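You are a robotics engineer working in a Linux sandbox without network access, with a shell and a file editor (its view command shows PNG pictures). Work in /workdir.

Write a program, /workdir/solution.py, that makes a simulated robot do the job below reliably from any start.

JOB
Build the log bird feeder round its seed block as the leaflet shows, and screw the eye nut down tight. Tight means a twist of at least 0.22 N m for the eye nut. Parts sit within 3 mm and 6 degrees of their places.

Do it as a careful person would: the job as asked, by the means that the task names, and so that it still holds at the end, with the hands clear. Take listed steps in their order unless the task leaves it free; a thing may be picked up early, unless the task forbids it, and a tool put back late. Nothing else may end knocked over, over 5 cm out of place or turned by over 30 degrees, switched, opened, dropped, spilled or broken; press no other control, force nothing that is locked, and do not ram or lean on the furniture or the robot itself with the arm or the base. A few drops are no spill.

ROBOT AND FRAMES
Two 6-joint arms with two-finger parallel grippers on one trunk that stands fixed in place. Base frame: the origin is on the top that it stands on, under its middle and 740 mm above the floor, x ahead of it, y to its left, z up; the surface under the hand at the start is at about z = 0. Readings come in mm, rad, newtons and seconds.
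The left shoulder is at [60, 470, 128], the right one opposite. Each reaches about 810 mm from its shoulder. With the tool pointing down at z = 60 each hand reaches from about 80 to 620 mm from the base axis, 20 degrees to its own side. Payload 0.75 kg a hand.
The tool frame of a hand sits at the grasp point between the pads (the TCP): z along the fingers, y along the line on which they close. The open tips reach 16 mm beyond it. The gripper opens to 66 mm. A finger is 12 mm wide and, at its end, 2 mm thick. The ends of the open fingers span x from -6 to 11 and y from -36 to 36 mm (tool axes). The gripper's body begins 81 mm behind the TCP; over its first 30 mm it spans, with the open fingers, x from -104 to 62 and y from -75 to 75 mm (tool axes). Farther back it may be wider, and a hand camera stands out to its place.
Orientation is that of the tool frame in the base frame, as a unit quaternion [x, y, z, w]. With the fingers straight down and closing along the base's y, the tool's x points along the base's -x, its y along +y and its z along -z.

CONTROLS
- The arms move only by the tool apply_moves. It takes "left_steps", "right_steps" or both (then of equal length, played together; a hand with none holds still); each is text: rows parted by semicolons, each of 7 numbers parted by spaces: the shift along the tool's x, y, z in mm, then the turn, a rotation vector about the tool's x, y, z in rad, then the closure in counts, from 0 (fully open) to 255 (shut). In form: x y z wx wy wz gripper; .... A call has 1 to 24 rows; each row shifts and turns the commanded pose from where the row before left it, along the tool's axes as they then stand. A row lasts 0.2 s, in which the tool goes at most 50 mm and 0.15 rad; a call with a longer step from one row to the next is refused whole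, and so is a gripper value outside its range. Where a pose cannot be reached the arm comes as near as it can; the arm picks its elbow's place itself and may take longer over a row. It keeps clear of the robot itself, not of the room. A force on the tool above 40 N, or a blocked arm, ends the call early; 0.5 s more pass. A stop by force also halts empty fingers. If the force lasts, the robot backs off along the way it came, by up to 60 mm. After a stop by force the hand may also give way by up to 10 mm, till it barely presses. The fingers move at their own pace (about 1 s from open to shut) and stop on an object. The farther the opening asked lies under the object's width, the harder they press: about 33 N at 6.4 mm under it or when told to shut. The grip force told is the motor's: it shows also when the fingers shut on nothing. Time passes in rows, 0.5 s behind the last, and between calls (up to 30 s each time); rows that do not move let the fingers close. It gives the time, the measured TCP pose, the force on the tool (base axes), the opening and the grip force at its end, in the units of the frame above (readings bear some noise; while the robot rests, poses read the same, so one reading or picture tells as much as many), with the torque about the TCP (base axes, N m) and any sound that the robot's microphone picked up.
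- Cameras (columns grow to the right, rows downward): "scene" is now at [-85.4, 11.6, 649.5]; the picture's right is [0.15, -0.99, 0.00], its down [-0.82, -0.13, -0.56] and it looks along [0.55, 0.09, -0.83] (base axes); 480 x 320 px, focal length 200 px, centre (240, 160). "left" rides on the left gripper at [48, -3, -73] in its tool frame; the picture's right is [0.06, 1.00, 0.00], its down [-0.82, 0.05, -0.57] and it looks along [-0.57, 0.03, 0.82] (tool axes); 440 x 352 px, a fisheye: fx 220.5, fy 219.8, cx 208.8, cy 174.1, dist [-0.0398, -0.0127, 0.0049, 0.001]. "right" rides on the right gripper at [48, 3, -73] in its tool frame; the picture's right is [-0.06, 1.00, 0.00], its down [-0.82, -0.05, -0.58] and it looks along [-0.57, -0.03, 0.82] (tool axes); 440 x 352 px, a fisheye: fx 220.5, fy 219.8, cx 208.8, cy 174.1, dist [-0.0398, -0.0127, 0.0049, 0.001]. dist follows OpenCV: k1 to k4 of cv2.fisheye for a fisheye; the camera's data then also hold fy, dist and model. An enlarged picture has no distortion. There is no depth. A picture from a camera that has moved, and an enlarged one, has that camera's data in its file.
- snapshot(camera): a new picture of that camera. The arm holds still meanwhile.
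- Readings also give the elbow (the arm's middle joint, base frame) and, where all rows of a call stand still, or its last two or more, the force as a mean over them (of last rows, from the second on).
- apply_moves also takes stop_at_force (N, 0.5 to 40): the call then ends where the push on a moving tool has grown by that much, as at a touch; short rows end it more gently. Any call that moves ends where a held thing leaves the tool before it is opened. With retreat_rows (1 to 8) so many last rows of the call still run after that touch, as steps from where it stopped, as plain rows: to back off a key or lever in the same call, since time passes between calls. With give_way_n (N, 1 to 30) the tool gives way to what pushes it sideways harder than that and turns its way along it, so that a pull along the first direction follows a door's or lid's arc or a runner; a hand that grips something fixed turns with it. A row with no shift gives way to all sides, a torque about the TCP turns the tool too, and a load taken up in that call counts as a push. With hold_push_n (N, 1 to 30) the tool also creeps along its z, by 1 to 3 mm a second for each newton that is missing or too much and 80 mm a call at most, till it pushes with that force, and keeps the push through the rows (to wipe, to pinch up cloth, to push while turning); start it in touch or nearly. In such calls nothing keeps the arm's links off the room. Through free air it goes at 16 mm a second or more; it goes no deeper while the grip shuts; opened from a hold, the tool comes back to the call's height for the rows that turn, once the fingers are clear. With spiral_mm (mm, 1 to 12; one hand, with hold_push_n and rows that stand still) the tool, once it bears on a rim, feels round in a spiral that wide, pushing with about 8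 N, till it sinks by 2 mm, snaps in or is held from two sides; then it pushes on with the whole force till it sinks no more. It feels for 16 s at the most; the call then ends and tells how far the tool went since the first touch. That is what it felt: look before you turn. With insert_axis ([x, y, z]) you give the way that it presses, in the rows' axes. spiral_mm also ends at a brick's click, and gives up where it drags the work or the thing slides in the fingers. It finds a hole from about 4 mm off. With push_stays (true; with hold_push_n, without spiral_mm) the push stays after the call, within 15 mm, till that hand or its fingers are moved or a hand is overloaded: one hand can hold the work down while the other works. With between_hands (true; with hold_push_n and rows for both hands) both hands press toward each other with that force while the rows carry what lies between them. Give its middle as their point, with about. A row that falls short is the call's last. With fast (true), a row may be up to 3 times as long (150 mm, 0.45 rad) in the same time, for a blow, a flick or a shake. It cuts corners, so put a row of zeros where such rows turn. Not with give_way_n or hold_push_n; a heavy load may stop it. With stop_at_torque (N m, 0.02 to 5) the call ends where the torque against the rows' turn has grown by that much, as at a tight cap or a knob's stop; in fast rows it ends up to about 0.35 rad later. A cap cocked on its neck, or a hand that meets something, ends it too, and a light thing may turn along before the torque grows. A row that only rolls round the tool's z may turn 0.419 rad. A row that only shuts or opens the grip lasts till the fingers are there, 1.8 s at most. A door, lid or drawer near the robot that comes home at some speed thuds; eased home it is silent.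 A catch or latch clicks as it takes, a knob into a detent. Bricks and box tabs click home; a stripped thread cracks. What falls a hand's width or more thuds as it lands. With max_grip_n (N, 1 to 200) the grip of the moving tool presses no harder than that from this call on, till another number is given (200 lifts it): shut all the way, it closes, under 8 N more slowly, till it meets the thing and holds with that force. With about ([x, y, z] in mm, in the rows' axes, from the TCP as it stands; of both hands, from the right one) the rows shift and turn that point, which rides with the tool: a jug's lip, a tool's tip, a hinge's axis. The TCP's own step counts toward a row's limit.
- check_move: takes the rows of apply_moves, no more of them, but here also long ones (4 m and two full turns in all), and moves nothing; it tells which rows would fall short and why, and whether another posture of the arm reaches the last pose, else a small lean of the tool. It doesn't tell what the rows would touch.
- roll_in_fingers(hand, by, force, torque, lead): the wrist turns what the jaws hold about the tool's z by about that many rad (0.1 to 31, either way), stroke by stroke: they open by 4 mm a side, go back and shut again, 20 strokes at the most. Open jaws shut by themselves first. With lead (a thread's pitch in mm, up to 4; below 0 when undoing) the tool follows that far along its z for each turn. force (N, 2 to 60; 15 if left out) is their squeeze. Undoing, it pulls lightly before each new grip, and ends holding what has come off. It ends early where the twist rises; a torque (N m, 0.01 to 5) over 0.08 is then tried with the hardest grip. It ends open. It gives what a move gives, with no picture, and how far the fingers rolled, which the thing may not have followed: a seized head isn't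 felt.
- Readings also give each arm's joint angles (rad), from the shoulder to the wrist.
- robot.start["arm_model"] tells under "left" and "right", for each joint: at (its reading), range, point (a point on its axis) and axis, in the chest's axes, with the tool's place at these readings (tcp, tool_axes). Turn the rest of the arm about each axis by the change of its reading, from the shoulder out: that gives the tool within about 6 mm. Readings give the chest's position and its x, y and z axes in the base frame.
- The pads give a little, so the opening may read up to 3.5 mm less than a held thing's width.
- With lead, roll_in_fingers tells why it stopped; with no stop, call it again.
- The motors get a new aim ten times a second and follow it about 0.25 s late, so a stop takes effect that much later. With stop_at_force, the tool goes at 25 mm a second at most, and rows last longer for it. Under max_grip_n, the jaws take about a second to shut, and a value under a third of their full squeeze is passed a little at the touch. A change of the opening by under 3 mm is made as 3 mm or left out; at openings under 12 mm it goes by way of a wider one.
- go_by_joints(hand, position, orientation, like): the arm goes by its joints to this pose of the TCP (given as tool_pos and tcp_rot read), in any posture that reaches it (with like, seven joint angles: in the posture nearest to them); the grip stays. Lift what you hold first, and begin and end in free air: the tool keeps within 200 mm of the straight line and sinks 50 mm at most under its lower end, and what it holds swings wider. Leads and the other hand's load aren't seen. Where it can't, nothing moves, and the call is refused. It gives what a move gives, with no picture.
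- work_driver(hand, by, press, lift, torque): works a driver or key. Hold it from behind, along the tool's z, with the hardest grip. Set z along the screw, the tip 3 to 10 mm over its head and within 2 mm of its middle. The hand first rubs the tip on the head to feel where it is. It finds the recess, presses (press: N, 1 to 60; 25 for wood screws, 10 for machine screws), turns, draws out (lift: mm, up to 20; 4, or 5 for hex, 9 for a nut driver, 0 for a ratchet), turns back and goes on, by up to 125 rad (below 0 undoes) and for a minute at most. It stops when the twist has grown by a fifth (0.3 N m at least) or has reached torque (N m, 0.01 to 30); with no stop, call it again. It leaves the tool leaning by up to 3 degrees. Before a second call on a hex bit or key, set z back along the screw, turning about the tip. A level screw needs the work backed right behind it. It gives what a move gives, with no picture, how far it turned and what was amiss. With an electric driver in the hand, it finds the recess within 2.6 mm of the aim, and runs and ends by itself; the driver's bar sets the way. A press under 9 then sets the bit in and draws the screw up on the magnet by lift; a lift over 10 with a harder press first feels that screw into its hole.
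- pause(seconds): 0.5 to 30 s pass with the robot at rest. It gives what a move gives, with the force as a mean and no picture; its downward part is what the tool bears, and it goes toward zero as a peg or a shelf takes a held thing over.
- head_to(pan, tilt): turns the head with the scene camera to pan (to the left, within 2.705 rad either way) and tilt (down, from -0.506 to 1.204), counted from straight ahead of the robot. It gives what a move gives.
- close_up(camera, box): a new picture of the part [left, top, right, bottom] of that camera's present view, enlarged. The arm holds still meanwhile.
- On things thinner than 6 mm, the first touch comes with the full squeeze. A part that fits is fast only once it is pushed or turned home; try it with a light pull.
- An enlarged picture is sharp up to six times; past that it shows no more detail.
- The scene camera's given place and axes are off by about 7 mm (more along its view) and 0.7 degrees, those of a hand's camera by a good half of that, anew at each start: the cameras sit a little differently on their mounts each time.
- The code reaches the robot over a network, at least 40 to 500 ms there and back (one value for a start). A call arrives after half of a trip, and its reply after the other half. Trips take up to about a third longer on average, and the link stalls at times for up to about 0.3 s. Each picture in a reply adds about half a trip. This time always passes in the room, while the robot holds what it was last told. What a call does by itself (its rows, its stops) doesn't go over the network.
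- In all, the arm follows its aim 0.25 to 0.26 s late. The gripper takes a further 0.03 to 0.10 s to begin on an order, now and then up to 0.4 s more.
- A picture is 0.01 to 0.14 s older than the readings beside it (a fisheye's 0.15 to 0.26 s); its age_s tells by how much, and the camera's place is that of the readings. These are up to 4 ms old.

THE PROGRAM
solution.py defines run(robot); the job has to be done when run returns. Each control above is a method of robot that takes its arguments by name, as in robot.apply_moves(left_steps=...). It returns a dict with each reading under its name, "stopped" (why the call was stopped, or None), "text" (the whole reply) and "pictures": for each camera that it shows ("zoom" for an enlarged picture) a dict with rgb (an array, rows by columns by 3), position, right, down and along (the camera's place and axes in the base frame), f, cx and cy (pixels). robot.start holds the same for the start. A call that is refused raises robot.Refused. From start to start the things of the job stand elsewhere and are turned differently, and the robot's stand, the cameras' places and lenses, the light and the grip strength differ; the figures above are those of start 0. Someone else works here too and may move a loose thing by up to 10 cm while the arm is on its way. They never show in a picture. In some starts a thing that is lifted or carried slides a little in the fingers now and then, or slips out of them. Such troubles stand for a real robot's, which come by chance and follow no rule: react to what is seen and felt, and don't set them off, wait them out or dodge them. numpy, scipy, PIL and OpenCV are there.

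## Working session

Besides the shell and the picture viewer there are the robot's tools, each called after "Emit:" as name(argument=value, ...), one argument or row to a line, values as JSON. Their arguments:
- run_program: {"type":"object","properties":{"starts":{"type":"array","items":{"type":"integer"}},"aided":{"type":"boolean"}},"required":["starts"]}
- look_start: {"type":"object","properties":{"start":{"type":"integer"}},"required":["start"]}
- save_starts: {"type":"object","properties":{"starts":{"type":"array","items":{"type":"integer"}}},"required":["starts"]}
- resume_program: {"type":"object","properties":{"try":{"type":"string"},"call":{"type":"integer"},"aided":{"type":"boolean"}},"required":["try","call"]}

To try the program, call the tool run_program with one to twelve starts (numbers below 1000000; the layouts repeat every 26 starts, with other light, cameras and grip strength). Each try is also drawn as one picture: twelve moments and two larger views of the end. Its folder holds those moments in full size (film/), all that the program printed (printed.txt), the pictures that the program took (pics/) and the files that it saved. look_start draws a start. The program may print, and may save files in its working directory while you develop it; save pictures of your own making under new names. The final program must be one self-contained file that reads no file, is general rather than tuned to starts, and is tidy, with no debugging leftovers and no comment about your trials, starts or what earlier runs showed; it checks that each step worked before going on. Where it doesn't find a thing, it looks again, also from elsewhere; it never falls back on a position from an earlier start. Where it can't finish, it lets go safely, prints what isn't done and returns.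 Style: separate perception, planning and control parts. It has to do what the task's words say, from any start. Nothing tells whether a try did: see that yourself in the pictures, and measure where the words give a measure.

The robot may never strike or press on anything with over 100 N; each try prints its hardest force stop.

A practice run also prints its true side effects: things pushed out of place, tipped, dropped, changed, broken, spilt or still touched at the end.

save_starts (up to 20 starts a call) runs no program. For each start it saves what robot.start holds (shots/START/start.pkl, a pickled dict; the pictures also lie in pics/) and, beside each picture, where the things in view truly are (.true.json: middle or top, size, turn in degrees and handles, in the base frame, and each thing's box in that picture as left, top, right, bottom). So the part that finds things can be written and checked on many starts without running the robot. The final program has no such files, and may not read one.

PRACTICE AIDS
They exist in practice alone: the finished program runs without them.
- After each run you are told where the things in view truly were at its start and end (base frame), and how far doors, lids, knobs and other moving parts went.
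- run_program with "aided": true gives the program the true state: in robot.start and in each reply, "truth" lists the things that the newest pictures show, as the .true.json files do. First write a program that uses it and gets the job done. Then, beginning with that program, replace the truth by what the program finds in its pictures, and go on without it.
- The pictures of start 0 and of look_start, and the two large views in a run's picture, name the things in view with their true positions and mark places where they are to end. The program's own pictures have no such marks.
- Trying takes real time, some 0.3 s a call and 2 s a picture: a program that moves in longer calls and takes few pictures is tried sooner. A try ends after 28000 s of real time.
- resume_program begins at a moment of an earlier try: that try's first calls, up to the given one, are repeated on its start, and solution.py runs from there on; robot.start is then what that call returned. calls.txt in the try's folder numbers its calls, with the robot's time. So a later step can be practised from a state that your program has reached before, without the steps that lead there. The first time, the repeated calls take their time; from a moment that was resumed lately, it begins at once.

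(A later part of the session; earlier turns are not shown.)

```bash
cd /workdir && cat src/j_hands.py
```

```text
# ======================================================================================
# Control: handling the parts
# ======================================================================================

HARDEST = 200.0
TIGHT = 0.3


class Hands:
    """What the hands do with the parts, each step guided and checked by looks or by feel."""

    def __init__(self, rig, world, eyes):
        self.rig, self.world, self.eyes = rig, world, eyes
        self.gauges = {arm: TwistGauge() for arm in rig.arms}
        self.random = np.random.default_rng(0)

    def obstacles(self):
        """The surroundings, and the parts that no hand holds."""
        held = [arm.held for arm in self.rig.arms]
        return [body for body in (self.world.room, *self.world.parts) if body not in held]

    def space(self, arm):
        other = self.rig.other(arm)
        return Space(self.obstacles() + other.bodies + [other.held] * bool(other.held))

    @staticmethod
    def rest_pose(arm):
        return tool_at((300, np.sign(arm.link.shoulder[1]) * 480, 290))

    def park(self, arm):
        if apart(arm.hand.pose, self.rest_pose(arm))[0] > 40:
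            arm.travel(self.rest_pose(arm), self.space(arm))

    def back_off(self, arm):
        arm.glide(arm.hand.pose @ shift(z=-BACK_OFF))

    def withdraw(self, arm):
        """Draw a hand straight out from among things: upward if it holds a part, else backward."""
        if arm.held and arm.held.kind is NUT and apart(arm.held.pose, self.world.floor.pose @ shift(z=ROD_TOP))[0] < 6:
            self.leave_if_caught(arm)
        space = self.space(arm)
        if not arm.held and arm.closure == SHUT:
            arm.spread(arm.opening + 12)
        for _ in range(10 if arm.held else 2):
            goal = shift(z=25) @ arm.hand.pose if arm.held else arm.hand.pose @ shift(z=-20)
            posture, cost = strain(arm.link, goal)
            now, then = clearance(arm.link, np.array([arm.joints, posture]), arm.opening, space, arm.load())
            if now > (6 if arm.held else 15) or then < min(now - 3, 0) or not np.isfinite(cost) or jumps([arm.joints, posture]):
                return
            arm.glide(goal, pace=8.0, free=False)

    def orient(self, arm):
        """Learn anew where a hand truly is, from an overview; take another one unless it shows things clearly."""
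        side = np.sign(arm.link.shoulder[1])
        for x, y, lean, toward in ((400, 300, -10, -30), (430, 260, 0, -55), (380, 330, -15, -10), (400, 300, -10, -30)):
            arm.drift.forget()
            arm.travel(tool_at((x, side * y, 230), lean, side * toward), self.space(arm))
            with contextlib.suppress(Trouble):
                if self.eyes.look(arm) > 0.68:
                    return

    def view(self, place, distance, part=None):
        """Bring an empty hand's camera so near to a place, where perhaps a part lies; return the arm."""
        blockers = [body for body in self.obstacles() if body is not part]
        plan = plan_view(self.rig.arms, place, distance, Space(self.obstacles()), blockers, self.random)
        if plan is None:
            return None
        arm, goal = plan
        self.park(self.rig.other(arm))
        arm.travel(goal, self.space(arm))
        arm.spread(FULL_OPENING)
        return arm

    def approach(self, arm, station, **sights):
        """Go to a station near things; where the hand's place there is in doubt, look from farther back first."""
        for back in (130.0, 70.0):
            doubt = arm.drift.doubt(arm.drift.posture(station))
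            if np.sqrt(np.trace(doubt[:3, :3])) > back / 14:
                stops = [station @ shift(z=-back), shift(z=back / 2) @ station @ shift(z=-back / 2), shift(z=back) @ station]
                costs = stance_costs(arm.link, np.array([stops]), arm.opening, self.space(arm))
                if np.isfinite(costs.min()):
                    arm.travel(stops[np.argmin(costs)], self.space(arm))
                    self.eyes.look(arm, **sights)
        arm.travel(station, self.space(arm))

    def close_on(self, grip, helper=None, sink=0.0, force=None):
        """Bring the fingers round a part, guided by the hand's camera, and close them."""
        arm, part, tool = grip.arm, grip.part, grip.tool
        part.sure = False
        arm.spread(grip.width + (10 if helper else 12))
        self.approach(arm, part.pose @ tool @ shift(z=-BACK_OFF), helper=helper)
        for _ in range(3):
            close = (part.middle, 45.0) if part.kind in (COLLAR, NUT) else None
            if self.eyes.look(arm, part, close=close, helper=helper) < part.kind.bar:
                raise Trouble(f'the {part.kind.name} is not where it was')
            station = part.pose @ tool @ shift(z=-BACK_OFF)
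            distance, angle = apart(station, arm.hand.pose)
            if distance < 7 and angle < 5:
                break
            arm.travel(station, self.space(arm))
        arm.glide(part.pose @ tool @ shift(z=-14), within=2.0)
        arm.glide(part.pose @ tool, within=1.3)
        if sink:
            arm.glide(shift(z=-sink) @ part.pose @ tool, pace=4.0, free=False)
        arm.squeeze(force or part.kind.squeeze)
        if abs(arm.opening + 1.5 - grip.width) > 4:
            raise Trouble(f'the fingers have not closed on the {part.kind.name}')
        part.attach(arm.hand)
        arm.held, arm.width, part.sure = part, grip.width, True

    def take(self, grip):
        arm = grip.arm
        self.park(self.rig.other(arm))
        self.close_on(grip, sink=3.0 * (grip.part.kind is COLLAR and grip.part.pose[2, 2] > 0))
        arm.glide(shift(z=25) @ arm.hand.pose)
        self.withdraw(arm)

    def leave(self, arm, parent, local, room):
        """Let go of the held part, which then has this pose, opening by so much; and back off."""
        part = arm.held
        part.parent, part.local = parent, local
        arm.let_go(room)
        self.back_off(arm)
        return part

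    def put_down(self, arm, place):
        """Lay the held part on a level top, in this pose."""
        place_in_air = shift(z=arm.held.kind.drop) @ place
        self.approach(arm, shift(z=25) @ place_in_air @ inverse(arm.held.local))
        with contextlib.suppress(Trouble):
            self.eyes.look(arm)
        arm.glide(shift(z=-3) @ place_in_air @ inverse(arm.held.local), pace=5.0, free=False)
        arm.held.sure = False
        self.leave(arm, None, place, 10)

    def pinch(self, grip):
        """Lift the collar by its cone, which slides out of a firm grip; a light one holds it, if not every time."""
        arm, collar = grip.arm, grip.part
        for _ in range(8):
            self.close_on(grip, sink=4.0, force=4.0)
            stood = collar.pose
            with contextlib.suppress(Slip):
                arm.glide(shift(z=13) @ arm.hand.pose, pace=3.0, free=False)
                if arm.opening > 24:
                    return
                arm.glide(stood @ inverse(collar.local), pace=3.0, free=False)
            collar.parent, collar.local, arm.held = None, stood, None
        raise Trouble('the collar slides out of the fingers')

    def perch(self, collar):
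        """Set the collar on a rail that is narrower than it, so that the fingers can reach past its rim."""
        plan = plan_perch(self.rig.arms, collar, rail_spots(self.world), Space(self.obstacles()))
        if plan is None:
            raise Trouble('there is no way to take the collar to a rail')
        grip, place = plan
        arm = grip.arm
        self.park(self.rig.other(arm))
        self.pinch(grip)
        arm.travel(shift(z=13) @ place @ inverse(collar.local), self.space(arm), pace=12.0)
        rail = min(self.world.of(PARTS_TRAY, RACK), key=lambda part: apart(part.pose, place)[0])
        place = inverse(rail.pose) @ place
        self.eyes.look(arm, rail)
        arm.glide(shift(z=3) @ rail.pose @ place @ inverse(collar.local), pace=4.0, within=1.2)
        self.leave(arm, None, pose((*collar.position[:2], RAIL_TOP)), 12)

    def hand_over(self, giver, place, grip):
        """Hold the part at this place in the air, and have the other hand take it."""
        self.park(grip.arm)
        giver.travel(place @ inverse(giver.held.local), self.space(giver))
        self.eyes.look(giver)
        self.close_on(grip._replace(part=giver.held), giver)
        giver.let_go(10)
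        self.back_off(giver)
        self.park(giver)

    def lose(self, arm):
        """Note that the held part has slipped: perhaps onto its seat, else to somewhere else."""
        part, arm.held, floor = arm.held, None, self.world.floor
        kind, seats = self.world.open_steps()[0]
        below = [seat for seat in seats if np.linalg.norm((part.pose - floor.pose @ seat)[:2, 3]) < 10]
        if below and kind is part.kind:
            part.parent, part.local, part.sure = floor, below[0], False
        else:
            self.world.forget(part)

    def hover(self, arm, seat, height):
        return shift(z=height) @ self.world.floor.pose @ seat @ inverse(arm.held.local)

    def misfit(self, arm, seat, marks):
        """How far the marks of the held part are from their places."""
        return carry(arm.held.pose, marks) - carry(self.world.floor.pose @ seat, marks)

    def align(self, arm, seat, height, marks, within, **sights):
        """Look and correct, till the marks of the held part are within so many mm of straight above their places."""
        for _ in range(5):
            self.eyes.look(arm, **sights)
            error = self.misfit(arm, seat, marks)
            if np.linalg.norm(error[:, :2], axis=1).max() < within and np.abs(error[:, 2] - height).max() < 2.0:
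                return
            arm.settle(self.hover(arm, seat, height), 0.7 * within, carry(arm.held.local, marks))

    def release(self, arm, seat, helper=None):
        """Leave the held part on its seat, and see whether it sits right."""
        arm.held.sure = False
        self.eyes.judge(helper or arm, self.leave(arm, self.world.floor, seat, 7))

    def lay(self, arm, seat):
        """Lay the held log or gable into the notches and press it home. While it stays high, try again a little along it."""
        part, marks = arm.held, [(-NOTCH_AT, 0, 0), (NOTCH_AT, 0, 0)]
        self.approach(arm, self.hover(arm, seat, 25))
        self.eyes.look(arm)
        for along in (0.0, 0.0, 3.0, -3.0, 0.0):
            aim = seat @ shift(x=along)
            arm.glide(self.hover(arm, aim, 8))
            self.align(arm, aim, 8, marks, 1.2)
            arm.glide(self.hover(arm, aim, 0), pace=3.0, free=False)
            arm.press(10.0)
            home = self.misfit(arm, seat, marks)[:, 2].mean() < 1.2
            if home:
                break
        self.release(arm, seat)
        part.sure = part.sure and home

    def watch(self, arm, seat):
        """Bring the other hand's camera to where it sees the held part come down on its seat; return that arm or None."""
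        helper, is_nut = self.rig.other(arm), arm.held.kind is NUT
        seated = [self.hover(arm, seat @ turn(Z, -angle), 0) for angle in np.linspace(0, FIRST_TURN, 3 if is_nut else 1)]
        stations = (arm.hand.pose, *seated, seated[-1] @ shift(z=-BACK_OFF))
        busy = [body for station in stations for body in arm.bodies_at(station, arm.opening)]
        height, distance = (ROD_TOP + 3, 170.0) if is_nut else (130.0, 260.0)
        space, place = Space([*self.obstacles(), *busy, arm.held]), carry(self.world.floor.pose, height * Z)
        plan = plan_view([helper], place, distance, space, busy, self.random, 62.0, is_nut * unit(place - arm.camera.position))
        if plan:
            helper.travel(plan[1], self.space(helper))
            helper.spread(FULL_OPENING)
        return plan and helper

    def sight_rod(self, arm, above, rod, helper):
        """From beside a station above it, look past the held part at the tip of the rod."""
        aside = np.maximum(arm.camera.pose[:3, 1], (-1, -1, 0))
        stations = np.array([shift(*(aside * distance)) @ above for distance in (25, 15, 0)])
        arm.glide(stations[np.argmax(np.isfinite(stance_costs(arm.link, stations[None], arm.opening, self.space(arm))))])
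        for _ in range(2):
            self.eyes.look(arm, self.world.floor, close=(rod - 5 * Z, 35.0), helper=helper)

    def entries(self, arm, seat, depth):
        """Set the held part's hole on the tip of the rod and lower it by about so much, again and again.

        Each time, this yields the sights that guide it: for the roof and the nut, the other hand
        watches. After two misses the aim is varied in a widening spiral.
        """
        kind, floor = arm.held.kind, self.world.floor
        top, mouth, rod = entry_height(kind, seat), [kind.mouth * Z], carry(floor.pose, ROD_TOP * Z)
        self.approach(arm, self.hover(arm, seat, top + 15))
        helper = self.watch(arm, seat) if kind in (ROOF, NUT) else None
        self.eyes.look(arm, helper=helper, head=(rod - 90 * Z, 150.0))
        close = {ROOF: (rod - 80 * Z, 125.0), COLLAR: (rod, 40.0), NUT: (rod + 8 * Z, 40.0)}.get(kind)
        sights = dict(helper=helper, head=(rod - 20 * Z, 110.0), close=close)
        reach = rod - arm.link.shoulder
        lead = -3 * reach * (1, 1, 0) * reach[2] / (reach[:2] @ reach[:2])
        for attempt in range(8):
            if attempt and not np.isfinite(strain(arm.link, self.hover(arm, seat, top))[1]):
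                break
            if kind in (COLLAR, NUT) and attempt % 3 == 0:
                self.sight_rod(arm, self.hover(arm, seat, top + 15), rod, helper)
            scatter = rotation(2.4 * attempt * Z)[0] * (attempt > 1) * (0.6 + 0.2 * attempt)
            aim = shift(*((lead + scatter) @ floor.pose[:3, :3])) @ seat
            arm.glide(self.hover(arm, aim, top + 3))
            self.align(arm, aim, top + 3, mouth, 0.5, **sights)
            arm.dip(self.misfit(arm, seat, mouth)[0, 2] - top + depth + 3)
            yield sights
        raise Trouble(f'the {kind.name} does not go over the rod')

    def thread(self, arm, seat):
        """Lower the held part down the rod onto its seat."""
        kind, top = arm.held.kind, entry_height(arm.held.kind, seat)
        for sights in self.entries(arm, seat, 6.0):
            self.eyes.look(arm, **sights)
            error = self.misfit(arm, seat, [kind.mouth * Z])[0]
            if error[2] < top - 3 and np.linalg.norm(error[:2]) < 5:
                break
            arm.dip(error[2] - top - 5)
        for height in np.linspace(top, 12, int(top / 50) + 1)[1:]:
            arm.glide(self.hover(arm, seat, height), pace=10.0, free=False)
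            self.eyes.look(arm)
        arm.glide(self.hover(arm, seat, kind.drop), pace=4.0, free=False)
        self.release(arm, seat, sights['helper'])

    def start_nut(self, arm, seat):
        """Set the nut on the rod and give it its first turn, till the thread has caught."""
        for _ in self.entries(arm, seat, 2.0):
            start, axis = self.hover(arm, seat, -5), self.world.floor.pose
            span = free_turn(arm.link, start, axis, FIRST_TURN, 2 * FIRST_TURN, self.space(arm))
            arm.trace(clockwise(start, axis, np.linspace(0, span, 30)), free=False)
            if self.leave_if_caught(arm):
                return

    def leave_if_caught(self, arm):
        """Pull lightly at the held nut, and leave it on the rod if it does not come up; tell whether it is left."""
        height = arm.held.position[2]
        arm.dip(-14.0)
        if arm.held.position[2] < height + 4.5:
            arm.dip(0.0)
            self.leave_nut(arm, ROD_TOP - 2)
        return not arm.held

    def leave_nut(self, arm, height):
        floor = self.world.floor
        angle = heading((inverse(floor.pose) @ arm.held.pose)[:3, 0])
        self.leave(arm, floor, shift(z=height) @ turn(Z, angle), 15)

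    def stroke(self, nut):
        """Turn the nut on by one hand's stroke, bearing down so that the feeder stays; tell whether it is tight."""
        plan = plan_stroke(self.rig.arms, nut, Space([body for body in self.obstacles() if body is not nut]))
        if plan is None:
            raise Trouble('no hand reaches the eye nut')
        grip, span = plan
        arm, gauge = grip.arm, self.gauges[grip.arm]
        self.park(self.rig.other(arm))
        self.close_on(grip, force=HARDEST)
        start, axis, height = arm.hand.pose, pose(nut.position), (inverse(self.world.floor.pose) @ nut.pose)[2, 3]
        span, angle, twists = free_turn(arm.link, start, axis, 9, span, self.space(arm)), 0.0, [0.0, 0.0]
        try:
            while angle < span and min(twists[-2:]) < TIGHT:
                loaded = twists[-1] > TIGHT / 2
                step = (span - angle) / np.ceil((span - angle) / (12 if loaded else 26))
                arm.bear_down(30.0 if loaded else 20.0)
                arm.trace(clockwise(start, axis, angle + np.linspace(0, step, 8)[1:]), pace=30.0, free=False)
                angle = round(angle + step, 3)
                twists.append(gauge.twist(arm.hand.pose, arm.torque))
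            arm.bear_down(0.0)
        finally:
            self.leave_nut(arm, height - angle / 360)
        return min(twists[-2:]) >= TIGHT
```

```bash
cd /workdir && cat src/h_control.py
```

```text
# ======================================================================================
# Control: the arms
# ======================================================================================

SHUT = 255


class Trouble(Exception):
    """A step has not worked out."""


class Refusal(Trouble):
    """The robot has refused a call, and has not moved."""


class Slip(Trouble):
    """The held part has left the fingers of an arm."""

    def __init__(self, arm):
        super().__init__(f'a part has slipped from the {arm.side} hand')
        self.arm = arm


class Drift:
    """Where the hand truly is for given joint readings, as learnt from looks.

    The state is an offset for each joint, a shift and a turn of the arm's foot, and a twist
    of the hand that holds only near the posture of the last look. It is lost till it has been
    learnt from an overview, and again when looks fail one after another.
    """

    NEAR = np.diag([1.5] * 3 + [0.006] * 3) ** 2

    def __init__(self, plain):
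        self.plain, self.link = plain, copy.copy(plain)
        self.forget()

    def forget(self):
        self.link.zero, self.link.shoulder, self.link.lean = self.plain.zero, self.plain.shoulder, self.plain.lean
        self.state, self.last, self.misses = np.zeros(18), np.zeros(6), 2
        self.covariance = np.diag([0.03] * 6 + [7.0] * 3 + [0.012] * 3 + [0.0] * 6) ** 2
        self.covariance[12:, 12:] = self.NEAR

    @property
    def lost(self):
        return self.misses > 1

    def _kept(self, joints):
        return np.exp(-np.linalg.norm((joints - self.last) * (2, 2, 2, 1, 1, 0.5)) ** 2)

    def hand(self, joints):
        return nudge(self.link.tool(joints), self._kept(joints) * self.state[12:])

    def posture(self, hand):
        near = self._kept(self.link.postures(hand)[0]) * self.state[12:]
        return self.link.postures(nudge(hand, -near))[0]

    def _foresee(self, joints):
        """The hand's twist for each of the state's numbers, and the state's covariance, in this posture."""
        foot = np.eye(6)
        foot[:3, 3:] = np.cross(np.eye(3), self.link.tool(joints)[:3, 3] - self.link.shoulder).T
        keep = np.concatenate([np.ones(12), np.full(6, min(self._kept(joints), 0.95))])
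        covariance = self.covariance * np.outer(keep, keep)
        covariance[12:, 12:] += (1 - keep[-1] ** 2) * self.NEAR
        return np.hstack([self.link.jacobian(joints), foot, np.eye(6)]), covariance

    def doubt(self, joints):
        """The covariance of the hand's pose."""
        basis, covariance = self._foresee(joints)
        return basis @ covariance @ basis.T

    def learn(self, joints, hand, doubt):
        """Take in a look that has put the hand at this pose, and has left this doubt."""
        basis, covariance = self._foresee(joints)
        before = basis @ covariance @ basis.T
        gain = covariance @ basis.T @ np.linalg.inv(before)
        error = offset(hand, self.hand(joints))
        self.state[12:] *= self._kept(joints)
        self.state += gain @ error
        self.covariance, self.last, self.misses = covariance - gain @ (before - doubt) @ gain.T, joints, 0
        self.link.zero = self.state[:6].copy()
        self.link.shoulder, self.link.lean = self.plain.shoulder + self.state[6:9], rotation(self.state[9:12])
        self.state[12:] = offset(hand, self.link.tool(joints))


class Play:
    """How far each joint's command must lead it: by its sag, and by its friction in the way that it goes."""

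    SCATTER = np.array([1.6, 2.2, 2.8, 3.3, 3.0, 3.3]) / 1000
    LEAST_MOVE = np.array([0.9, 0.9, 1.0, 2.4, 1.8, 3.5]) / 1000

    def __init__(self):
        self.state = np.array([[0, -12, -2, 0, -3, 0], [2.5, 14, 6, 2.5, 2.5, 3]]).T / 1000
        self.covariance = np.array([np.diag([0.012, 0.4 * friction]) ** 2 for friction in self.state[:, 1]])
        self.way = np.zeros(6)

    @property
    def sag(self):
        return self.state[:, 0]

    def loosen(self, change):
        """Allow for a change of the load that the joints bear."""
        self.covariance[:, 0, 0] += (change * np.array([0.15, 1, 1, 0.8, 0.6, 0.4])) ** 2

    def commands(self, start, postures):
        """Commands for these postures. A joint that need not move is left in the middle of its play."""
        self.way, commands = np.zeros(6), []
        for posture in postures:
            moves = np.abs(posture - start) > self.LEAST_MOVE
            self.way, start = np.where(moves, np.sign(posture - start), self.way), np.where(moves, posture, start)
            commands.append(start + self.sag + self.way * self.state[:, 1])
        return np.array(commands)

    def learn(self, start, goal, end):
        """Take in where the joints have come to rest after a move through free air."""
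        self.loosen(0.0007 + 0.012 * min(np.abs(goal - start).max(), 1.0))
        error = goal - end + 0.002 * self.way * (np.abs(end - start) < 0.0005)
        for k in np.flatnonzero((self.way != 0) | (np.abs(error) > 0.005)):
            basis = np.array([1, self.way[k] or -np.sign(error[k])])
            spread = self.covariance[k] @ basis
            gain = spread / (basis @ spread + self.SCATTER[k] ** 2)
            self.state[k] += gain * (error[k] + (self.way[k] - basis[1]) * self.state[k, 1])
            self.covariance[k] += np.diag([0, 0.0002 ** 2]) - np.outer(gain, spread)


class TwistGauge:
    """Tells the twist on a turned nut from the joints' friction, which shows in the same reading.

    The friction is what was read on earlier strokes, with the hand at about the same heading.
    """

    def __init__(self):
        self.headings, self.readings = [], []

    def twist(self, hand, torque):
        now = heading(hand[:3, 2])
        near = [reading for at, reading in zip(self.headings, self.readings) if abs(wrapped(at - now)) < 15]
        self.headings.append(now)
        self.readings.append(torque[2])
        return torque[2] - (np.median(near) if len(near) > 2 else 0.4)


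class Arm:
    """One arm: the bodies that stand for it, and its moves. Poses are true ones, not readings."""

    def __init__(self, rig, side):
        self.rig, self.side = rig, side
        start = rig.robot.start
        self.plain = Linkage(start['arm_model'][side], start['chest position'])
        self.drift = Drift(self.plain)
        self.link = self.drift.link
        self.hand = Body(np.eye(4))
        self.held, self.width, self.closure = None, 0.0, 0
        self.play = Play()
        self.read(start)
        self.aim, self.aim_known, self.weight = self.plain.tool(self.joints), False, 0.0
        reading = pose(start[side + '_tool_pos'], Rotation.from_quat(start[side + '_tcp_rot']).as_matrix())
        self.camera = Camera(inverse(reading) @ given_pose(start['pictures'][side]), self.hand)

    def read(self, reply):
        self.joints = np.array(reply[self.side + '_joint angles'])[Linkage.REAL]
        self.opening, self.torque = reply[self.side + '_opening'], reply.get(self.side + '_torque')
        self.hand.pose = self.drift.hand(self.joints)
        self.bodies = gripper_bodies(self.hand, self.opening) + limb_bodies(self.link, self.joints)
        self.tips, self.roots, self.palm = self.bodies[:2], self.bodies[2:4], self.bodies[4]

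    def load(self):
        """The dots of what the hand holds, in its own frame; or None."""
        return self.held and carry(self.held.local, self.held.kind.dots)

    def bodies_at(self, hand, opening):
        return gripper_bodies(Body(hand), opening) + limb_bodies(self.link, self.drift.posture(hand))

    def _rows(self, aims):
        """Rows that take the commanded pose through these poses, split where a step is too long."""
        rows = []
        for aim in aims:
            distance, angle = apart(aim, self.aim)
            count = int(max(distance / 48, angle / 8.3)) + 1
            start, twist = self.aim, offset(aim, self.aim)
            for k in range(1, count + 1):
                target = nudge(start, twist * k / count)
                step, self.aim = inverse(self.aim) @ target, target
                rows.append(' '.join(f'{value:.5f}' for value in [*step[:3, 3], *rotvec(step)]) + f' {self.closure}')
        return rows

    def send(self, aims, **options):
        """Play the rows for these commanded poses."""
        rows = self._rows(aims)
        for first in range(0, len(rows), 24):
            self._heed(self.rig.call('apply_moves', **{self.side + '_steps': ';'.join(rows[first:first + 24])}, **options))

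    def lose_aim(self):
        self.aim, self.aim_known, self.weight = self.plain.tool(self.joints + self.play.sag), False, 0.0

    def renew_aim(self, aim=None):
        """In free air, make the commanded pose known again: where the hand is, or at a new aim."""
        aim = self.plain.tool(self.joints + self.play.sag) if aim is None else aim
        like = np.zeros(7)
        like[Linkage.REAL] = self.plain.postures(aim)[0]
        reply = self.rig.call('go_by_joints', hand=self.side, position=aim[:3, 3].tolist(),
                              orientation=Rotation.from_matrix(aim[:3, :3]).as_quat().tolist(), like=like.tolist())
        self.aim, self.aim_known = aim, True
        self._heed(reply)

    def _heed(self, reply):
        """Raise the trouble, if any, that the reply to a move tells of."""
        stopped = reply['stopped'] or ''
        if stopped:
            self.lose_aim()
        if self.held and ('left the tool' in stopped or self.opening < self.width - 5.5):
            raise Slip(self)
        if stopped:
            raise Trouble(f'the {self.side} arm was stopped: {stopped}')

    def _paced(self, postures, pace):
        """Postures for the rows of a move along these, at up to pace mm a row, gentle at both ends."""
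        places = carry(self.plain.tool(postures), [(0, 0, 0), (0, 0, -200), (150, 0, 0)])
        steps = np.maximum(np.linalg.norm(np.diff(places, axis=0), axis=2).max(axis=1),
                           200 * np.abs(np.diff(postures, axis=0)).max(axis=1))
        along = np.concatenate([[0], np.cumsum(steps + 1e-6)])
        count = int(along[-1] / pace + min(along[-1] / 8, 2.5)) + 1
        speeds = np.minimum(np.minimum(np.arange(count), np.arange(count)[::-1]) + 1, 3)
        at = along[-1] * np.cumsum(speeds) / speeds.sum()
        return np.column_stack([np.interp(at, along, column) for column in postures.T])

    def follow(self, postures, pace=30.0, free=True):
        """Move through these postures. In free air, learn from where the joints come to rest."""
        start, goal = self.joints, postures[-1]
        aims = shift(z=-self.weight) @ self.plain.tool(self.play.commands(start, self._paced(np.vstack([start, postures]), pace)))
        self.send([*aims, aims[-1]])
        if free and np.abs(goal - self.joints).max() > 0.07:
            self.lose_aim()
            raise Trouble(f'the {self.side} arm has fallen short')
        if free:
            self.play.learn(start, goal, self.joints)

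    def trace(self, poses, pace=15.0, free=True):
        """Move the hand through these poses."""
        postures = np.array([self.drift.posture(p) for p in poses])
        if jumps([self.joints, *postures]):
            raise Trouble(f'the {self.side} wrist is at the end of its range')
        if self.link.postures(np.array(poses))[1].max() > 606:
            raise Trouble(f'the {self.side} arm does not reach so far')
        self.follow(postures, pace, free)

    def glide(self, goal, pace=15.0, within=None, free=True):
        """Move the hand straight to a pose, and then correct it till it is within so many mm."""
        self.trace(line(self.hand.pose, goal)[1:], pace, free)
        if within:
            self.settle(goal, within)

    def settle(self, goal, within, marks=((0, 0, 0), (0, 0, -40), (0, 40, 0))):
        """Correct the hand till some points of it are within so many mm across, and twice that in height."""
        for attempt in range(10):
            error = (carry(goal, marks) - carry(self.hand.pose, marks)) * (1, 1, 0.5)
            if np.linalg.norm(error, axis=1).max() < within * (1 + attempt / 10):
                return
            self.trace([goal])

    def travel(self, goal, space, pace=None):
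        """Take the hand to a pose by a free path."""
        if not self.aim_known:
            with contextlib.suppress(Refusal):
                self.renew_aim()
        corners = Path(self.link, self.joints, self.drift.posture(goal), self.opening, space, self.load()).find()
        if corners is None:
            raise Trouble(f'no free path for the {self.side} arm')
        self.follow(np.vstack([np.linspace(a, b, 20)[1:] for a, b in zip(corners, corners[1:])]), pace or (25.0 if self.held else 35.0))

    def dip(self, depth):
        """Lower the hand by the shoulder alone. The other joints are held by their friction, and so add no scatter."""
        step = np.eye(6)[1] * depth / -self.link.jacobian(self.joints)[2, 1]
        self.follow((self.joints + step)[None], pace=3.0, free=False)

    def press(self, depth):
        """Aim so many mm lower for a moment. The aim also leans toward the shoulder, for the arm slides outward as it yields."""
        aim, way = self.aim, -Z - 0.18 * unit((self.hand.position - self.link.shoulder) * (1, 1, 0))
        for shares in ((0.5, 1.0), (0.5, 0.0)):
            self.send([shift(*way * depth * share) @ aim for share in shares])

    def bear_down(self, weight):
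        """Aim so many mm below the hand's way from now on: each mm presses with about 0.4 N."""
        change, self.weight = weight - self.weight, weight
        if change:
            self.send([shift(z=-change * share) @ self.aim for share in (0.5, 1.0)])

    def spread(self, opening):
        """Set the fingers so far apart."""
        self.closure = int(round(SHUT * (1 - np.clip(opening / FULL_OPENING, 0, 1))))
        self.send([self.aim] * 2)

    def let_go(self, room):
        """Open the fingers so much wider than the held part, and return that part."""
        part, self.held = self.held, None
        self.spread(self.width + room)
        return part

    def squeeze(self, force):
        self.closure = SHUT
        self.send([self.aim] * 3, max_grip_n=force)


class Rig:
    """The robot with its two arms, whose bodies follow every reply."""

    def __init__(self, robot):
        self.robot = robot
        self.arms = [Arm(self, 'left'), Arm(self, 'right')]

    def call(self, control, **arguments):
        try:
            reply = getattr(self.robot, control)(**arguments)
        except self.robot.Refused as refusal:
            raise Refusal(f'{control} was refused: {refusal}') from refusal
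        for arm in self.arms:
            if arm.side + '_joint angles' in reply:
                arm.read(reply)
        return reply

    def other(self, arm):
        return self.arms[arm is self.arms[0]]

    def bodies(self):
        return [body for arm in self.arms for body in arm.bodies]
```

```bash
cd /workdir && cat src/i_looks.py src/k_job.py
```

```text
# ======================================================================================
# Perception: looking through the robot's cameras
# ======================================================================================

# The share of a part's outline that shows, how far off its seat it is (1: just too far), and its pose on the floor.
Finding = collections.namedtuple('Finding', 'share askew local')


PLAY = 0.8


class Eyes:
    """Takes pictures, and brings the world and the hands into line with them."""

    BARS = (0.72, 0.66, 0.6, 0.52)

    def __init__(self, rig, world):
        self.rig, self.world = rig, world
        self.head = self.wide = None

    def _picture(self, camera, box=None):
        if box is None:
            return self.rig.call('snapshot', camera=camera)['pictures'][camera]
        return self.rig.call('close_up', camera=camera, box=[int(edge) for edge in box])['pictures']['zoom']

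    def _close_view(self, name, whole, centre, radius):
        """An enlarged view of a ball of space, from the camera that took the whole view."""
        middle = whole.project(centre)
        half = max(radius * whole.focal[0] / np.linalg.norm(centre - whole.position), 27)
        half = np.minimum(np.array([1.5 if name == 'scene' else 1, 1]) * int(min(half, 130)), whole.size // 2)
        middle = np.clip(middle, half, whole.size - half).round()
        return View(self._picture(name, [*(middle - half), *(middle + half)]), whole.parent)

    def _panorama(self):
        """Six enlarged pictures of the table, joined into one view."""
        tile = np.array([3, 2]) * min(int(self.wide.focal[0] / 5), 53)
        top = self.wide.project(np.array([760.0, 0, 70]))[1]
        corner = np.clip([self.wide.size[0] / 2 - 1.5 * tile[0], top], 0, self.wide.size - tile * (3, 2)).astype(int)
        rows = [[self._picture('scene', [*(corner + tile * (i, j)), *(corner + tile * (i + 1, j + 1))])
                 for i in range(3)] for j in range(2)]
        joined = np.vstack([np.hstack([picture['rgb'] for picture in row]) for row in rows])
        return View(dict(rows[0][0], rgb=joined), self.head)

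    def _robot_in(self, view):
        """The bodies of the robot that may show in a view."""
        own = [arm.palm for arm in self.rig.arms if view.rides_on(arm.hand)]
        return [body for body in self.rig.bodies() if body not in own]

    def blockers(self, view):
        """All that may hide something from a view."""
        return [self.world.table, *self.world.parts, *self._robot_in(view)]

    def calibrate_hand(self, arm):
        """Find where the hand's camera sits, from the fingertips at several openings.

        The first, rough fit is to pictures in which all that is dark has one shade, so that only the fingers' outline shows.
        """
        arm.camera.balance(self._picture(arm.side))
        rough, fine = [], []
        for opening in (25.0, 45.0, FULL_OPENING):
            arm.spread(opening)
            picture = self._picture(arm.side, (100, 80, 320, 300))
            dark = np.all(cv2.blur(picture['rgb'], (3, 3)) * arm.camera.gains < 85, axis=2, keepdims=True)
            rough.append((View(dict(picture, rgb=np.where(dark, 45 / arm.camera.gains, picture['rgb'])), arm.camera), arm.tips, arm.roots))
            fine.append((View(picture, arm.camera), arm.tips, arm.roots))
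        given, options = arm.camera.local, []
        for x, y in ((0, 0), (5, 0), (-5, 0), (0, 5), (0, -5)):
            arm.camera.local = given
            fit = Fit(rough, {arm.camera: information(4.0, 0.4)})
            arm.camera.local = shift(x, y) @ given
            share = fit.run((24, 16, 12, 8, 5, 3)).support(*(body for _, tips, _ in rough for body in tips))[0]
            options.append((share, arm.camera.local))
            if share > 0.7:
                break
        arm.camera.local, fit.sights = max(options, key=lambda option: option[0])[1], fine
        fit.run((2, 1, 1))

    def first_survey(self):
        """Find all things from the head; turn it and start anew while one of the fixtures is missing."""
        for pan, tilt in ((0.0, 0.9), (0.1, 0.82), (-0.1, 0.96)):
            self.rig.call('head_to', pan=pan, tilt=tilt)
            self._survey_anew()
            if not any(self.world.lacks(kind) for kind in FIXTURES):
                return
        if self.world.lacks(FLOOR):
            raise Trouble('the feeder floor is not in sight')

    def _survey_anew(self):
        """Set up the head camera by the things that stand on the table, and find the parts."""
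        world, picture = self.world, self._picture('scene')
        self.head = Camera(given_pose(picture))
        self.head.balance(picture)
        self.wide = View(picture, self.head)
        view = self._panorama()
        world.table, world.parts = find_table(self.wide), []
        if not world.discover(view, (RACK, FLOOR), self.rig.bodies(), (0.7, 0.6, 0.5)):
            return
        ahead = self.head.pose[:3, 2]
        along = shift(*(ahead * np.mean([part.position[2] for part in world.parts]) / -ahead[2]))
        for body in (self.head, *world.parts):
            body.pose = along @ body.pose
        self._settle(view, world.parts, [], information(12.0, 0.7))
        world.table = find_table(self.wide)
        world.room = surroundings(world.table)
        for leaflet in world.discover(self.wide, (LEAFLET,), self.rig.bodies(), (0.75, 0.6, 0.4)):
            lower(leaflet, self.head.position, [])
        world.discover(view, KINDS[1:], self.rig.bodies(), self.BARS)
        for tray in world.of(PARTS_TRAY):
            if sum(carry(inverse(tray.pose), gable.position)[1] for gable in world.of(GABLE) if gable.pose[2, 2] > 0.9) > 0:
                tray.pose = tray.pose @ turn(Z, 180)
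        self._settle(view, world.of(*KINDS[1:]), world.of(FLOOR, RACK, PARTS_TRAY), information(5.0, 0.5))
        for part in world.of(LOG, GABLE, ROOF):
            part.sure = part.pose[2, 2] > 0.9 and part.position[2] > RAIL_TOP + 5

    def _settle(self, view, parts, grounds, head_belief=None):
        """Put these parts down on the grounds, and fit them (and perhaps the head camera) to a view."""
        for part in sorted(parts, key=lambda part: part.kind not in FIXTURES):
            lower(part, view.position, grounds)
        free = {part: rest_belief(part.kind) for part in parts}
        if head_belief is not None:
            free[self.head] = head_belief
        return Fit([(view, parts, self.blockers(view))], free).run((4.0, 2.0, 1.5))

    def _discover(self, view, kinds, bars):
        """Add and return the lacking parts of these kinds that a view shows, and still shows once they are put down."""
        world = self.world
        grounds = [part for part in world.parts if part.sure and part.kind is not LEAFLET]
        found = world.discover(view, kinds, self._robot_in(view), bars)
        fit = found and self._settle(view, found, grounds)
        false = [part for part in found if weighed(fit.support(part)) < part.kind.bar - 0.1 or not on_table(world.table, part)]
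        world.parts = [part for part in world.parts if part not in false]
        return [part for part in found if part not in false]

    def survey(self):
        """From the head: follow the feeder if it has moved, forget what has gone and find what is lacking."""
        world, view = self.world, self._panorama()
        parts, feeder = world.loose(), world.feeder()
        free = {part: rest_belief(part.kind, 0.05, 3.0, 3.0) for part in (*parts, world.floor)}
        free[self.head] = information(2.5, 0.2)
        fit = Fit([(view, [*parts, *feeder, *world.of(RACK, PARTS_TRAY)], self.blockers(view))], free).run((4.0, 2.0, 1.5))
        gone = [part for part in parts if fit.support(part)[0] < part.kind.bar and fit.support(part)[1] > 0.8 * part.kind.size]
        share = fit.support(*feeder)[0]
        fit.undo([part for part in parts if apart(part.local, fit.belief[part])[0] < 5])
        for part in gone:
            world.forget(part)
        if share < 0.55:
            self._follow_feeder(view, share)
        self._discover(view, [kind for kind in KINDS if kind not in FIXTURES], self.BARS)
        world.stale = False

    def _follow_feeder(self, view, share):
        """Seek the feeder round its last place; take the new place if more of its outline shows there."""
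        feeder, blockers = self.world.feeder(), self.blockers(view)
        floor, before = feeder[0], feeder[0].pose
        floor.pose = best_slide(view, feeder, blockers, before, 112.0, 90.0)[0]
        fit = Fit([(view, feeder, blockers)], {floor: rest_belief(FLOOR)}).run((6.0, 3.0, 1.5))
        if fit.support(*feeder)[0] < share + 0.05:
            floor.pose = before

    def explore(self, arm, kind, place):
        """From the hand: find parts of a kind round a place, anew unless one is clearly as it was thought to be."""
        for part in self.world.loose(kind):
            if not part.sure and np.linalg.norm(part.middle - place) < 30:
                if kind is NUT:
                    self.world.forget(part)
                elif self._confirm(arm, part, 0.68):
                    return
        self.look(arm)
        for part in self._discover(View(self._picture(arm.side), arm.camera), [kind], self.BARS[-1:] * 2):
            if np.linalg.norm(part.middle - place) < 50 + kind.size / 4:
                self._confirm(arm, part, kind.bar + 0.05)

    def _confirm(self, arm, part, bar):
        """Look closely at a part. It becomes sure if such a share of its outline shows, and is forgotten if not."""
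        part.sure = self.look(arm, part, close=(part.middle, 0.6 * part.kind.size + 15), variants=part.mix_ups) > bar
        if not part.sure:
            self.world.forget(part)
        return part.sure

    def judge(self, arm, part):
        """Look at a part of the feeder, which becomes sure if it clearly sits right; return what was found."""
        seat, kind = part.local, part.kind
        variants = [turn(Z, angle) for angle in range(20, 180, 20)] if kind is NUT else ()
        share = self.look(arm, part, close=(part.middle, 45.0) if kind in (COLLAR, NUT) else None, variants=variants)
        found, askew = part.local, 0.0
        if kind is not NUT:
            error, part.local = offset(found, seat), seat
            askew = max(np.linalg.norm(error[:2]) / 2.7, abs(error[2]) / (2.5 + kind.drop), np.linalg.norm(error[3:]) / (5 * DEG))
        part.sure = share > 0.45 and askew < 0.85
        return Finding(share, askew, found)

    def _sight(self, view):
        """The parts that lie in a view, with all that may hide them."""
        parts = [part for part in self.world.parts if part.kind is not LEAFLET
                 and view.shows(view.project(carry(part.pose, part.kind.dots))).any()]
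        return view, parts, self.blockers(view)

    def _belief(self, part):
        """How firmly a part that is being worked on is taken to be where it was."""
        if part.parent is None:
            return rest_belief(part.kind, slip=4.0, swing=4.0)
        if part.parent is not self.world.floor:
            return information((1.5, 0.5, 1.5), (1.5, 3.0, 1.5), part.parent.pose)
        return information((0.3, 0.3, 1.0), (0.2, 0.2, 10.0)) if part.kind is NUT else information(2.0, 3.0)

    def look(self, arm, target=None, close=None, helper=None, head=None, variants=()):
        """Fit the hand, what it holds, the feeder and the target to new pictures; tell what share of it, or of all, shows.

        close and head are balls (centre, radius) to enlarge in the hand's and the head's camera; helper
        is the other arm, whose camera then looks too; variants are other turns that the target may have.
        With the floor as the target, the roof and the collar are fitted anew in their play round the rod.
        """
        world, arms = self.world, [arm, helper] if helper else [arm]
        wholes = [View(self._picture(each.side), each.camera) for each in arms]
        closes = [self._close_view(each.side, whole, *close) for each, whole in zip(arms, wholes) if close]
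        sights = [self._sight(view) for view in wholes + closes]
        from_head = [self._sight(self._close_view('scene', self.wide, *head))] if head else []
        seen = list(dict.fromkeys(part for _, parts, _ in sights + from_head for part in parts))
        worked = [part for part in seen if part is target or any(part is each.held for each in self.rig.arms)]
        others = [part for part in world.loose() if part in seen and part is not target]
        free = {each.hand: np.linalg.inv(each.drift.doubt(each.joints)) for each in arms}
        free.update({part: information(2.0, 2.0) for part in others})
        free[world.floor] = information((2.0, 2.0, 0.1), (0.1, 0.1, 0.7))
        laid = [part for part in seen if part.parent is world.floor and part is not target and part.kind in (LOG, GABLE, SEED_BLOCK) and PLAY]
        free.update({part: information((PLAY, PLAY, 0.2), (0.2, 0.2, PLAY)) for part in laid})
        free.update({part: self._belief(part) for part in worked})
        if target is world.floor:
            free.update({part: information(1.5, 2.0) for part in world.feeder() if part.kind in (ROOF, COLLAR)})
        if head:
            free[self.head] = information(2.5, 0.2)
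        for each, whole in zip(arms, wholes):
            self._swing_hand(each, whole, seen)
        fit = Fit(sights + from_head, free).run((8.0, 4.0, 2.0, 1.2))
        supports, (share, length) = {part: fit.support(part) for part in seen}, fit.support(*seen)
        fit.undo(others + laid + [self.head] * bool(head))
        if share < 0.38 and length > 200:
            fit.undo(free)
            arm.drift.misses += 1
            raise Trouble(f'the {arm.side} camera does not show things where they should be')
        for each in arms:
            each.drift.learn(each.joints, each.hand.pose, fit.covariance_of(each.hand))
        for part in others:
            if part.sure and supports[part][0] < 0.25 and supports[part][1] > 200:
                part.sure, world.stale = False, True
        for part in worked:
            if part.kind in (LOG, GABLE) and part.parent:
                supports[part] = self._find_notches(sights, part, part.parent.pose @ fit.belief[part])
            if part.kind not in FIXTURES:
                supports[part] = self._reconsider(sights, part, supports[part], variants if part is target else ())
            if part.kind is LOG:
                mend_roll(sights, part, 0.05 if close else 0.2)
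        if arm.held in seen and supports[arm.held][0] < arm.held.kind.bar / 1.5 and supports[arm.held][1] > 200:
            raise Trouble(f'the {arm.held.kind.name} has shifted in the fingers')
        return weighed(supports.get(target, (0.0, 0.0)), 250.0 if close else 100.0) if target else share

    def _swing_hand(self, arm, view, seen):
        """Where the hand's lean is in much doubt, find it roughly by the colours."""
        doubt = np.sqrt(np.diag(arm.drift.doubt(arm.joints))[3:].sum()) / DEG
        resting = [part for part in seen if not part.rides_on(arm.hand)]
        if doubt > 1.5 and resting:
            wrist = carry(arm.hand.pose, -150 * Z)
            swing_into_place([view], arm.hand, wrist, resting, self.blockers(view), min(2.5 * doubt, 7.0))

    def _find_notches(self, sights, part, before):
        """A log's outline hardly shows where it is lengthwise: try it at several places along its former one."""
        starts = [before @ shift(x=along) for along in (0, -3, 3, -6, 6)]
        return best_fit(sights, part, [*starts, part.pose], self._belief(part), (2.0, 1.2))

    def _reconsider(self, sights, part, support, variants):
        """Try a fitted part also where it may have slid or been pushed to, and in other turns; return its support."""
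        starts = [part.pose] + [part.pose @ variant for variant in variants]
        held = part.parent not in (None, self.world.floor)
        frame = part.parent.pose @ turn(X, 90) if held else pose(part.middle)
        if part.kind is NUT and held and support[0] < 0.68:
            slips = [shift(x, y) @ turn(Z, angle) for x, y, angle in itertools.product((0, -4, 4), (0, -4, 4), (0, -12, 12))]
            return best_fit(sights, part, frame @ slips @ inverse(frame) @ part.pose, self._belief(part), (12.0, 6.0, 3.0, 1.2))
        if part.kind is not NUT and (part.parent is not self.world.floor or part.kind.mouth is None):
            view, _, blockers = sights[0]
            reach, degrees = (15.0, 12.0) if support[0] > 0.5 else (24.0, 48.0)
            elsewhere, gain = best_slide(view, [part], blockers, frame, reach, degrees)
            starts += [elsewhere] if gain > 0.05 else []
        return best_fit(sights, part, starts, self._belief(part)) if len(starts) > 1 else support


# ======================================================================================
# The job
# ======================================================================================

class Job:
    """Works through the leaflet's steps by what is known of the world, and recovers from troubles."""

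    TRIES, STROKES = 12, 70

    def __init__(self, robot):
        self.rig, self.world = Rig(robot), World()
        self.eyes = Eyes(self.rig, self.world)
        self.hands = Hands(self.rig, self.world, self.eyes)
        self.tries, self.relaid = collections.Counter(), collections.Counter()
        self.upset, self.tight_strokes = False, 0

    def stage(self):
        """How many seats are still empty."""
        return sum(len(seats) for _, seats in self.world.open_steps())

    def holder(self):
        return next((arm for arm in self.rig.arms if arm.held), None)

    def done(self):
        """The nut is tight down on the collar; if it stands higher, it has to feel tight twice."""
        if self.stage() or not self.tight_strokes:
            return False
        return self.tight_strokes > 1 or self.world.of(NUT)[0].local[2, 3] < NUT_DOWN + 3

    def work(self):
        while not self.done() and self.tries[self.stage()] < (self.TRIES if self.stage() else self.STROKES):
            self.tries[self.stage()] += 1
            self.attempt(self.advance)

    def attempt(self, action, *arguments):
        """Do something; a trouble is told and noted, for the next round to deal with."""
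        try:
            action(*arguments)
        except (Trouble, ValueError) as trouble:
            print(f'Trouble: {trouble}')
            self.upset = True
            if isinstance(trouble, Slip) and trouble.arm.held:
                self.hands.lose(trouble.arm)

    def advance(self):
        """Put the next part in its place, or give the nut a stroke."""
        world = self.world
        if world.floor is None:
            self.begin()
        if self.upset:
            self.recover()
        if world.stale:
            self.survey()
        for arm in self.rig.arms:
            if arm.drift.lost:
                self.hands.orient(arm)
        while not self.holder() and not all(part.sure for part in world.feeder()):
            self.check(next(part for part in world.feeder() if not part.sure))
        if not self.stage():
            self.tight_strokes = self.tight_strokes + 1 if self.hands.stroke(world.of(NUT)[0]) else 0
            return
        kind, seats = world.open_steps()[0]
        if self.holder() and (self.holder().held.kind is not kind or self.tries[self.stage()] % 3 == 0):
            self.set_aside(self.holder())
        seat = max(seats, key=lambda seat: self.planner(kind, seat).hardness) if len(seats) > 1 else seats[0]
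        self.deliver(self.holder() or self.fetch(kind, seat), seat)

    def begin(self):
        """Raise both hands out of the head camera's view, set up the cameras and find the parts."""
        for arm in self.rig.arms:
            if not arm.aim_known:
                arm.follow((arm.joints - 0.22 * np.eye(6)[1])[None], free=False)
                arm.renew_aim(self.hands.rest_pose(arm))
            self.eyes.calibrate_hand(arm)
        self.eyes.first_survey()

    def recover(self):
        """Get the hands clear. What they may have disturbed has to be looked at again."""
        world = self.world
        if not self.holder() and any(np.linalg.norm((arm.hand.position - world.floor.position)[:2]) < 150 for arm in self.rig.arms):
            world.doubt_top()
        self.upset, world.stale = False, True
        for arm in sorted(self.rig.arms, key=lambda arm: bool(arm.held)):
            self.hands.withdraw(arm)

    def survey(self):
        for arm in sorted(self.rig.arms, key=lambda arm: bool(arm.held)):
            self.hands.park(arm)
        self.eyes.survey()

    def check(self, part):
        """Look at a part of the feeder from a few sides. If it lies askew it is laid again; if it has gone it is sought."""
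        findings = []
        while len(findings) < 3 and not part.sure:
            arm = self.hands.view(part.middle, near(part.kind), part)
            findings.append(self.eyes.judge(arm, part) if arm else Finding(0.4, 0.0, part.local))
        if part.sure:
            return
        findings = sorted((each for each in findings if each.share >= min(part.kind.bar + 0.08, 0.4)), key=lambda each: each.askew)
        if not findings:
            self.world.forget(part)
            self.world.doubt_top()
        elif findings[len(findings) // 2].askew > 1 and self.relaid[self.stage()] < 3:
            self.relaid[self.stage()] += 1
            part.parent, part.local = None, self.world.floor.pose @ findings[len(findings) // 2].local
        part.sure = True

    def locate(self, kind):
        """Look about till a loose part of this kind is known, and all such have been seen well."""
        world, places, surveyed = self.world, search_places(self.world, kind), False
        for _ in range(30):
            doubtful = [part for part in world.loose(kind) if not part.sure]
            if doubtful:
                self.explore(kind, doubtful[0].middle, near(kind), doubtful[0])
            elif world.loose(kind):
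                return
            elif not surveyed:
                self.survey()
                surveyed = True
            elif places:
                self.explore(kind, places.pop(0), 210.0)
        raise Trouble(f'no {kind.name} is to be found')

    def explore(self, kind, place, distance, part=None):
        arm = self.hands.view(place, distance, part)
        if arm:
            self.eyes.explore(arm, kind, place)
        elif part:
            self.world.forget(part)

    def planner(self, kind, seat):
        retry = max(self.tries[self.stage()] - 1, 0)
        return Planner(self.rig.arms, self.hands.obstacles(), kind, self.world.floor.pose @ seat, retry)

    def fetch(self, kind, seat):
        """Take up a part for this seat, first one that lies on the feeder; return the arm."""
        world = self.world
        self.locate(kind)
        parts = [part for part in world.loose(kind) if np.linalg.norm((part.middle - world.floor.position)[:2]) < 80]
        parts = parts or world.loose(kind)
        if kind is COLLAR and parts[0].pose[2, 2] > 0.9 and parts[0].position[2] < RAIL_TOP - 3:
            self.hands.perch(parts[0])
        planner = self.planner(kind, seat)
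        grip = planner.taking(parts) or planner.lifting(parts)
        if grip is None:
            parts[0].sure = False
            if self.tries[self.stage()] > 1:
                self.make_room(parts[0])
            raise Trouble(f'no hand can take the {kind.name}')
        self.hands.take(grip)
        return grip.arm

    def make_room(self, part):
        """Move the nearest of the loose parts round this one to somewhere else."""
        def gap(other):
            return other.shape.distance(carry(inverse(other.pose) @ part.pose, part.kind.dots)).min()

        for other in sorted((other for other in self.world.loose() if other is not part and gap(other) < 80), key=gap):
            grip = self.planner(other.kind, inverse(self.world.floor.pose) @ other.pose).lifting([other])
            if grip:
                self.hands.take(grip)
                self.set_aside(grip.arm, avoid=[elbow_room(part)])
                return

    def deliver(self, arm, seat):
        """Seat the held part, handing it over first where that helps; if it cannot be seated as it is held, lay it down."""
        kind = arm.held.kind
        planner = self.planner(kind, seat)
        cost, place = planner.held_seating(arm)
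        if cost > planner.HAND_OVER + planner.hardness:
            meeting = planner.meeting(arm, inverse(arm.held.local)[None], np.array([arm.width]), np.zeros(1))
            if meeting and meeting[2].cost < cost:
                self.hands.hand_over(arm, *meeting[1:])
                arm = meeting[2].arm
                cost, place = planner.held_seating(arm)
        if not np.isfinite(cost):
            self.set_aside(arm, planner)
            return
        self.hands.park(self.rig.other(arm))
        put = self.hands.start_nut if kind is NUT else self.hands.lay if kind.mouth is None else self.hands.thread
        put(arm, seat @ inverse(planner.seat) @ place)

    def set_aside(self, arm, planner=None, avoid=()):
        """Lay the held part down; given a planner, if possible so that there is a way from there to its seat."""
        kind = arm.held.kind
        for rests in (kind.lyings, hanging_poses(arm)):
            places = resting_places(arm, rests, self.world.table, [*self.hands.obstacles(), *avoid], self.hands.random)
            if len(places):
                break
        else:
            raise Trouble(f'there is no place to lay the {kind.name} down')
        self.hands.park(self.rig.other(arm))
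        useful = (place for place in places if planner and planner.taking([Part(kind, place)]))
        self.hands.put_down(arm, next(useful, places[0]))

    def finish(self):
        """Lay down what is still held, take the hands clear and tell how things stand."""
        for arm in self.rig.arms if self.world.floor else ():
            self.attempt(self.hands.withdraw, arm)
            for _ in range(3):
                if arm.held:
                    self.attempt(self.set_aside, arm)
            self.attempt(self.hands.park, arm)
        lacking = [f'{len(seats)} x {kind.name}' for kind, seats in self.world.open_steps()]
        if lacking:
            print('Not done. Still to be put in place: ' + ', '.join(lacking) + '; then the eye nut has to be tightened.')
        else:
            print('The feeder is built and the eye nut is tight.' if self.done() else 'Not done: the eye nut is not tight.')


def run(robot):
    job = Job(robot)
    try:
        job.work()
    finally:
        job.finish()
```

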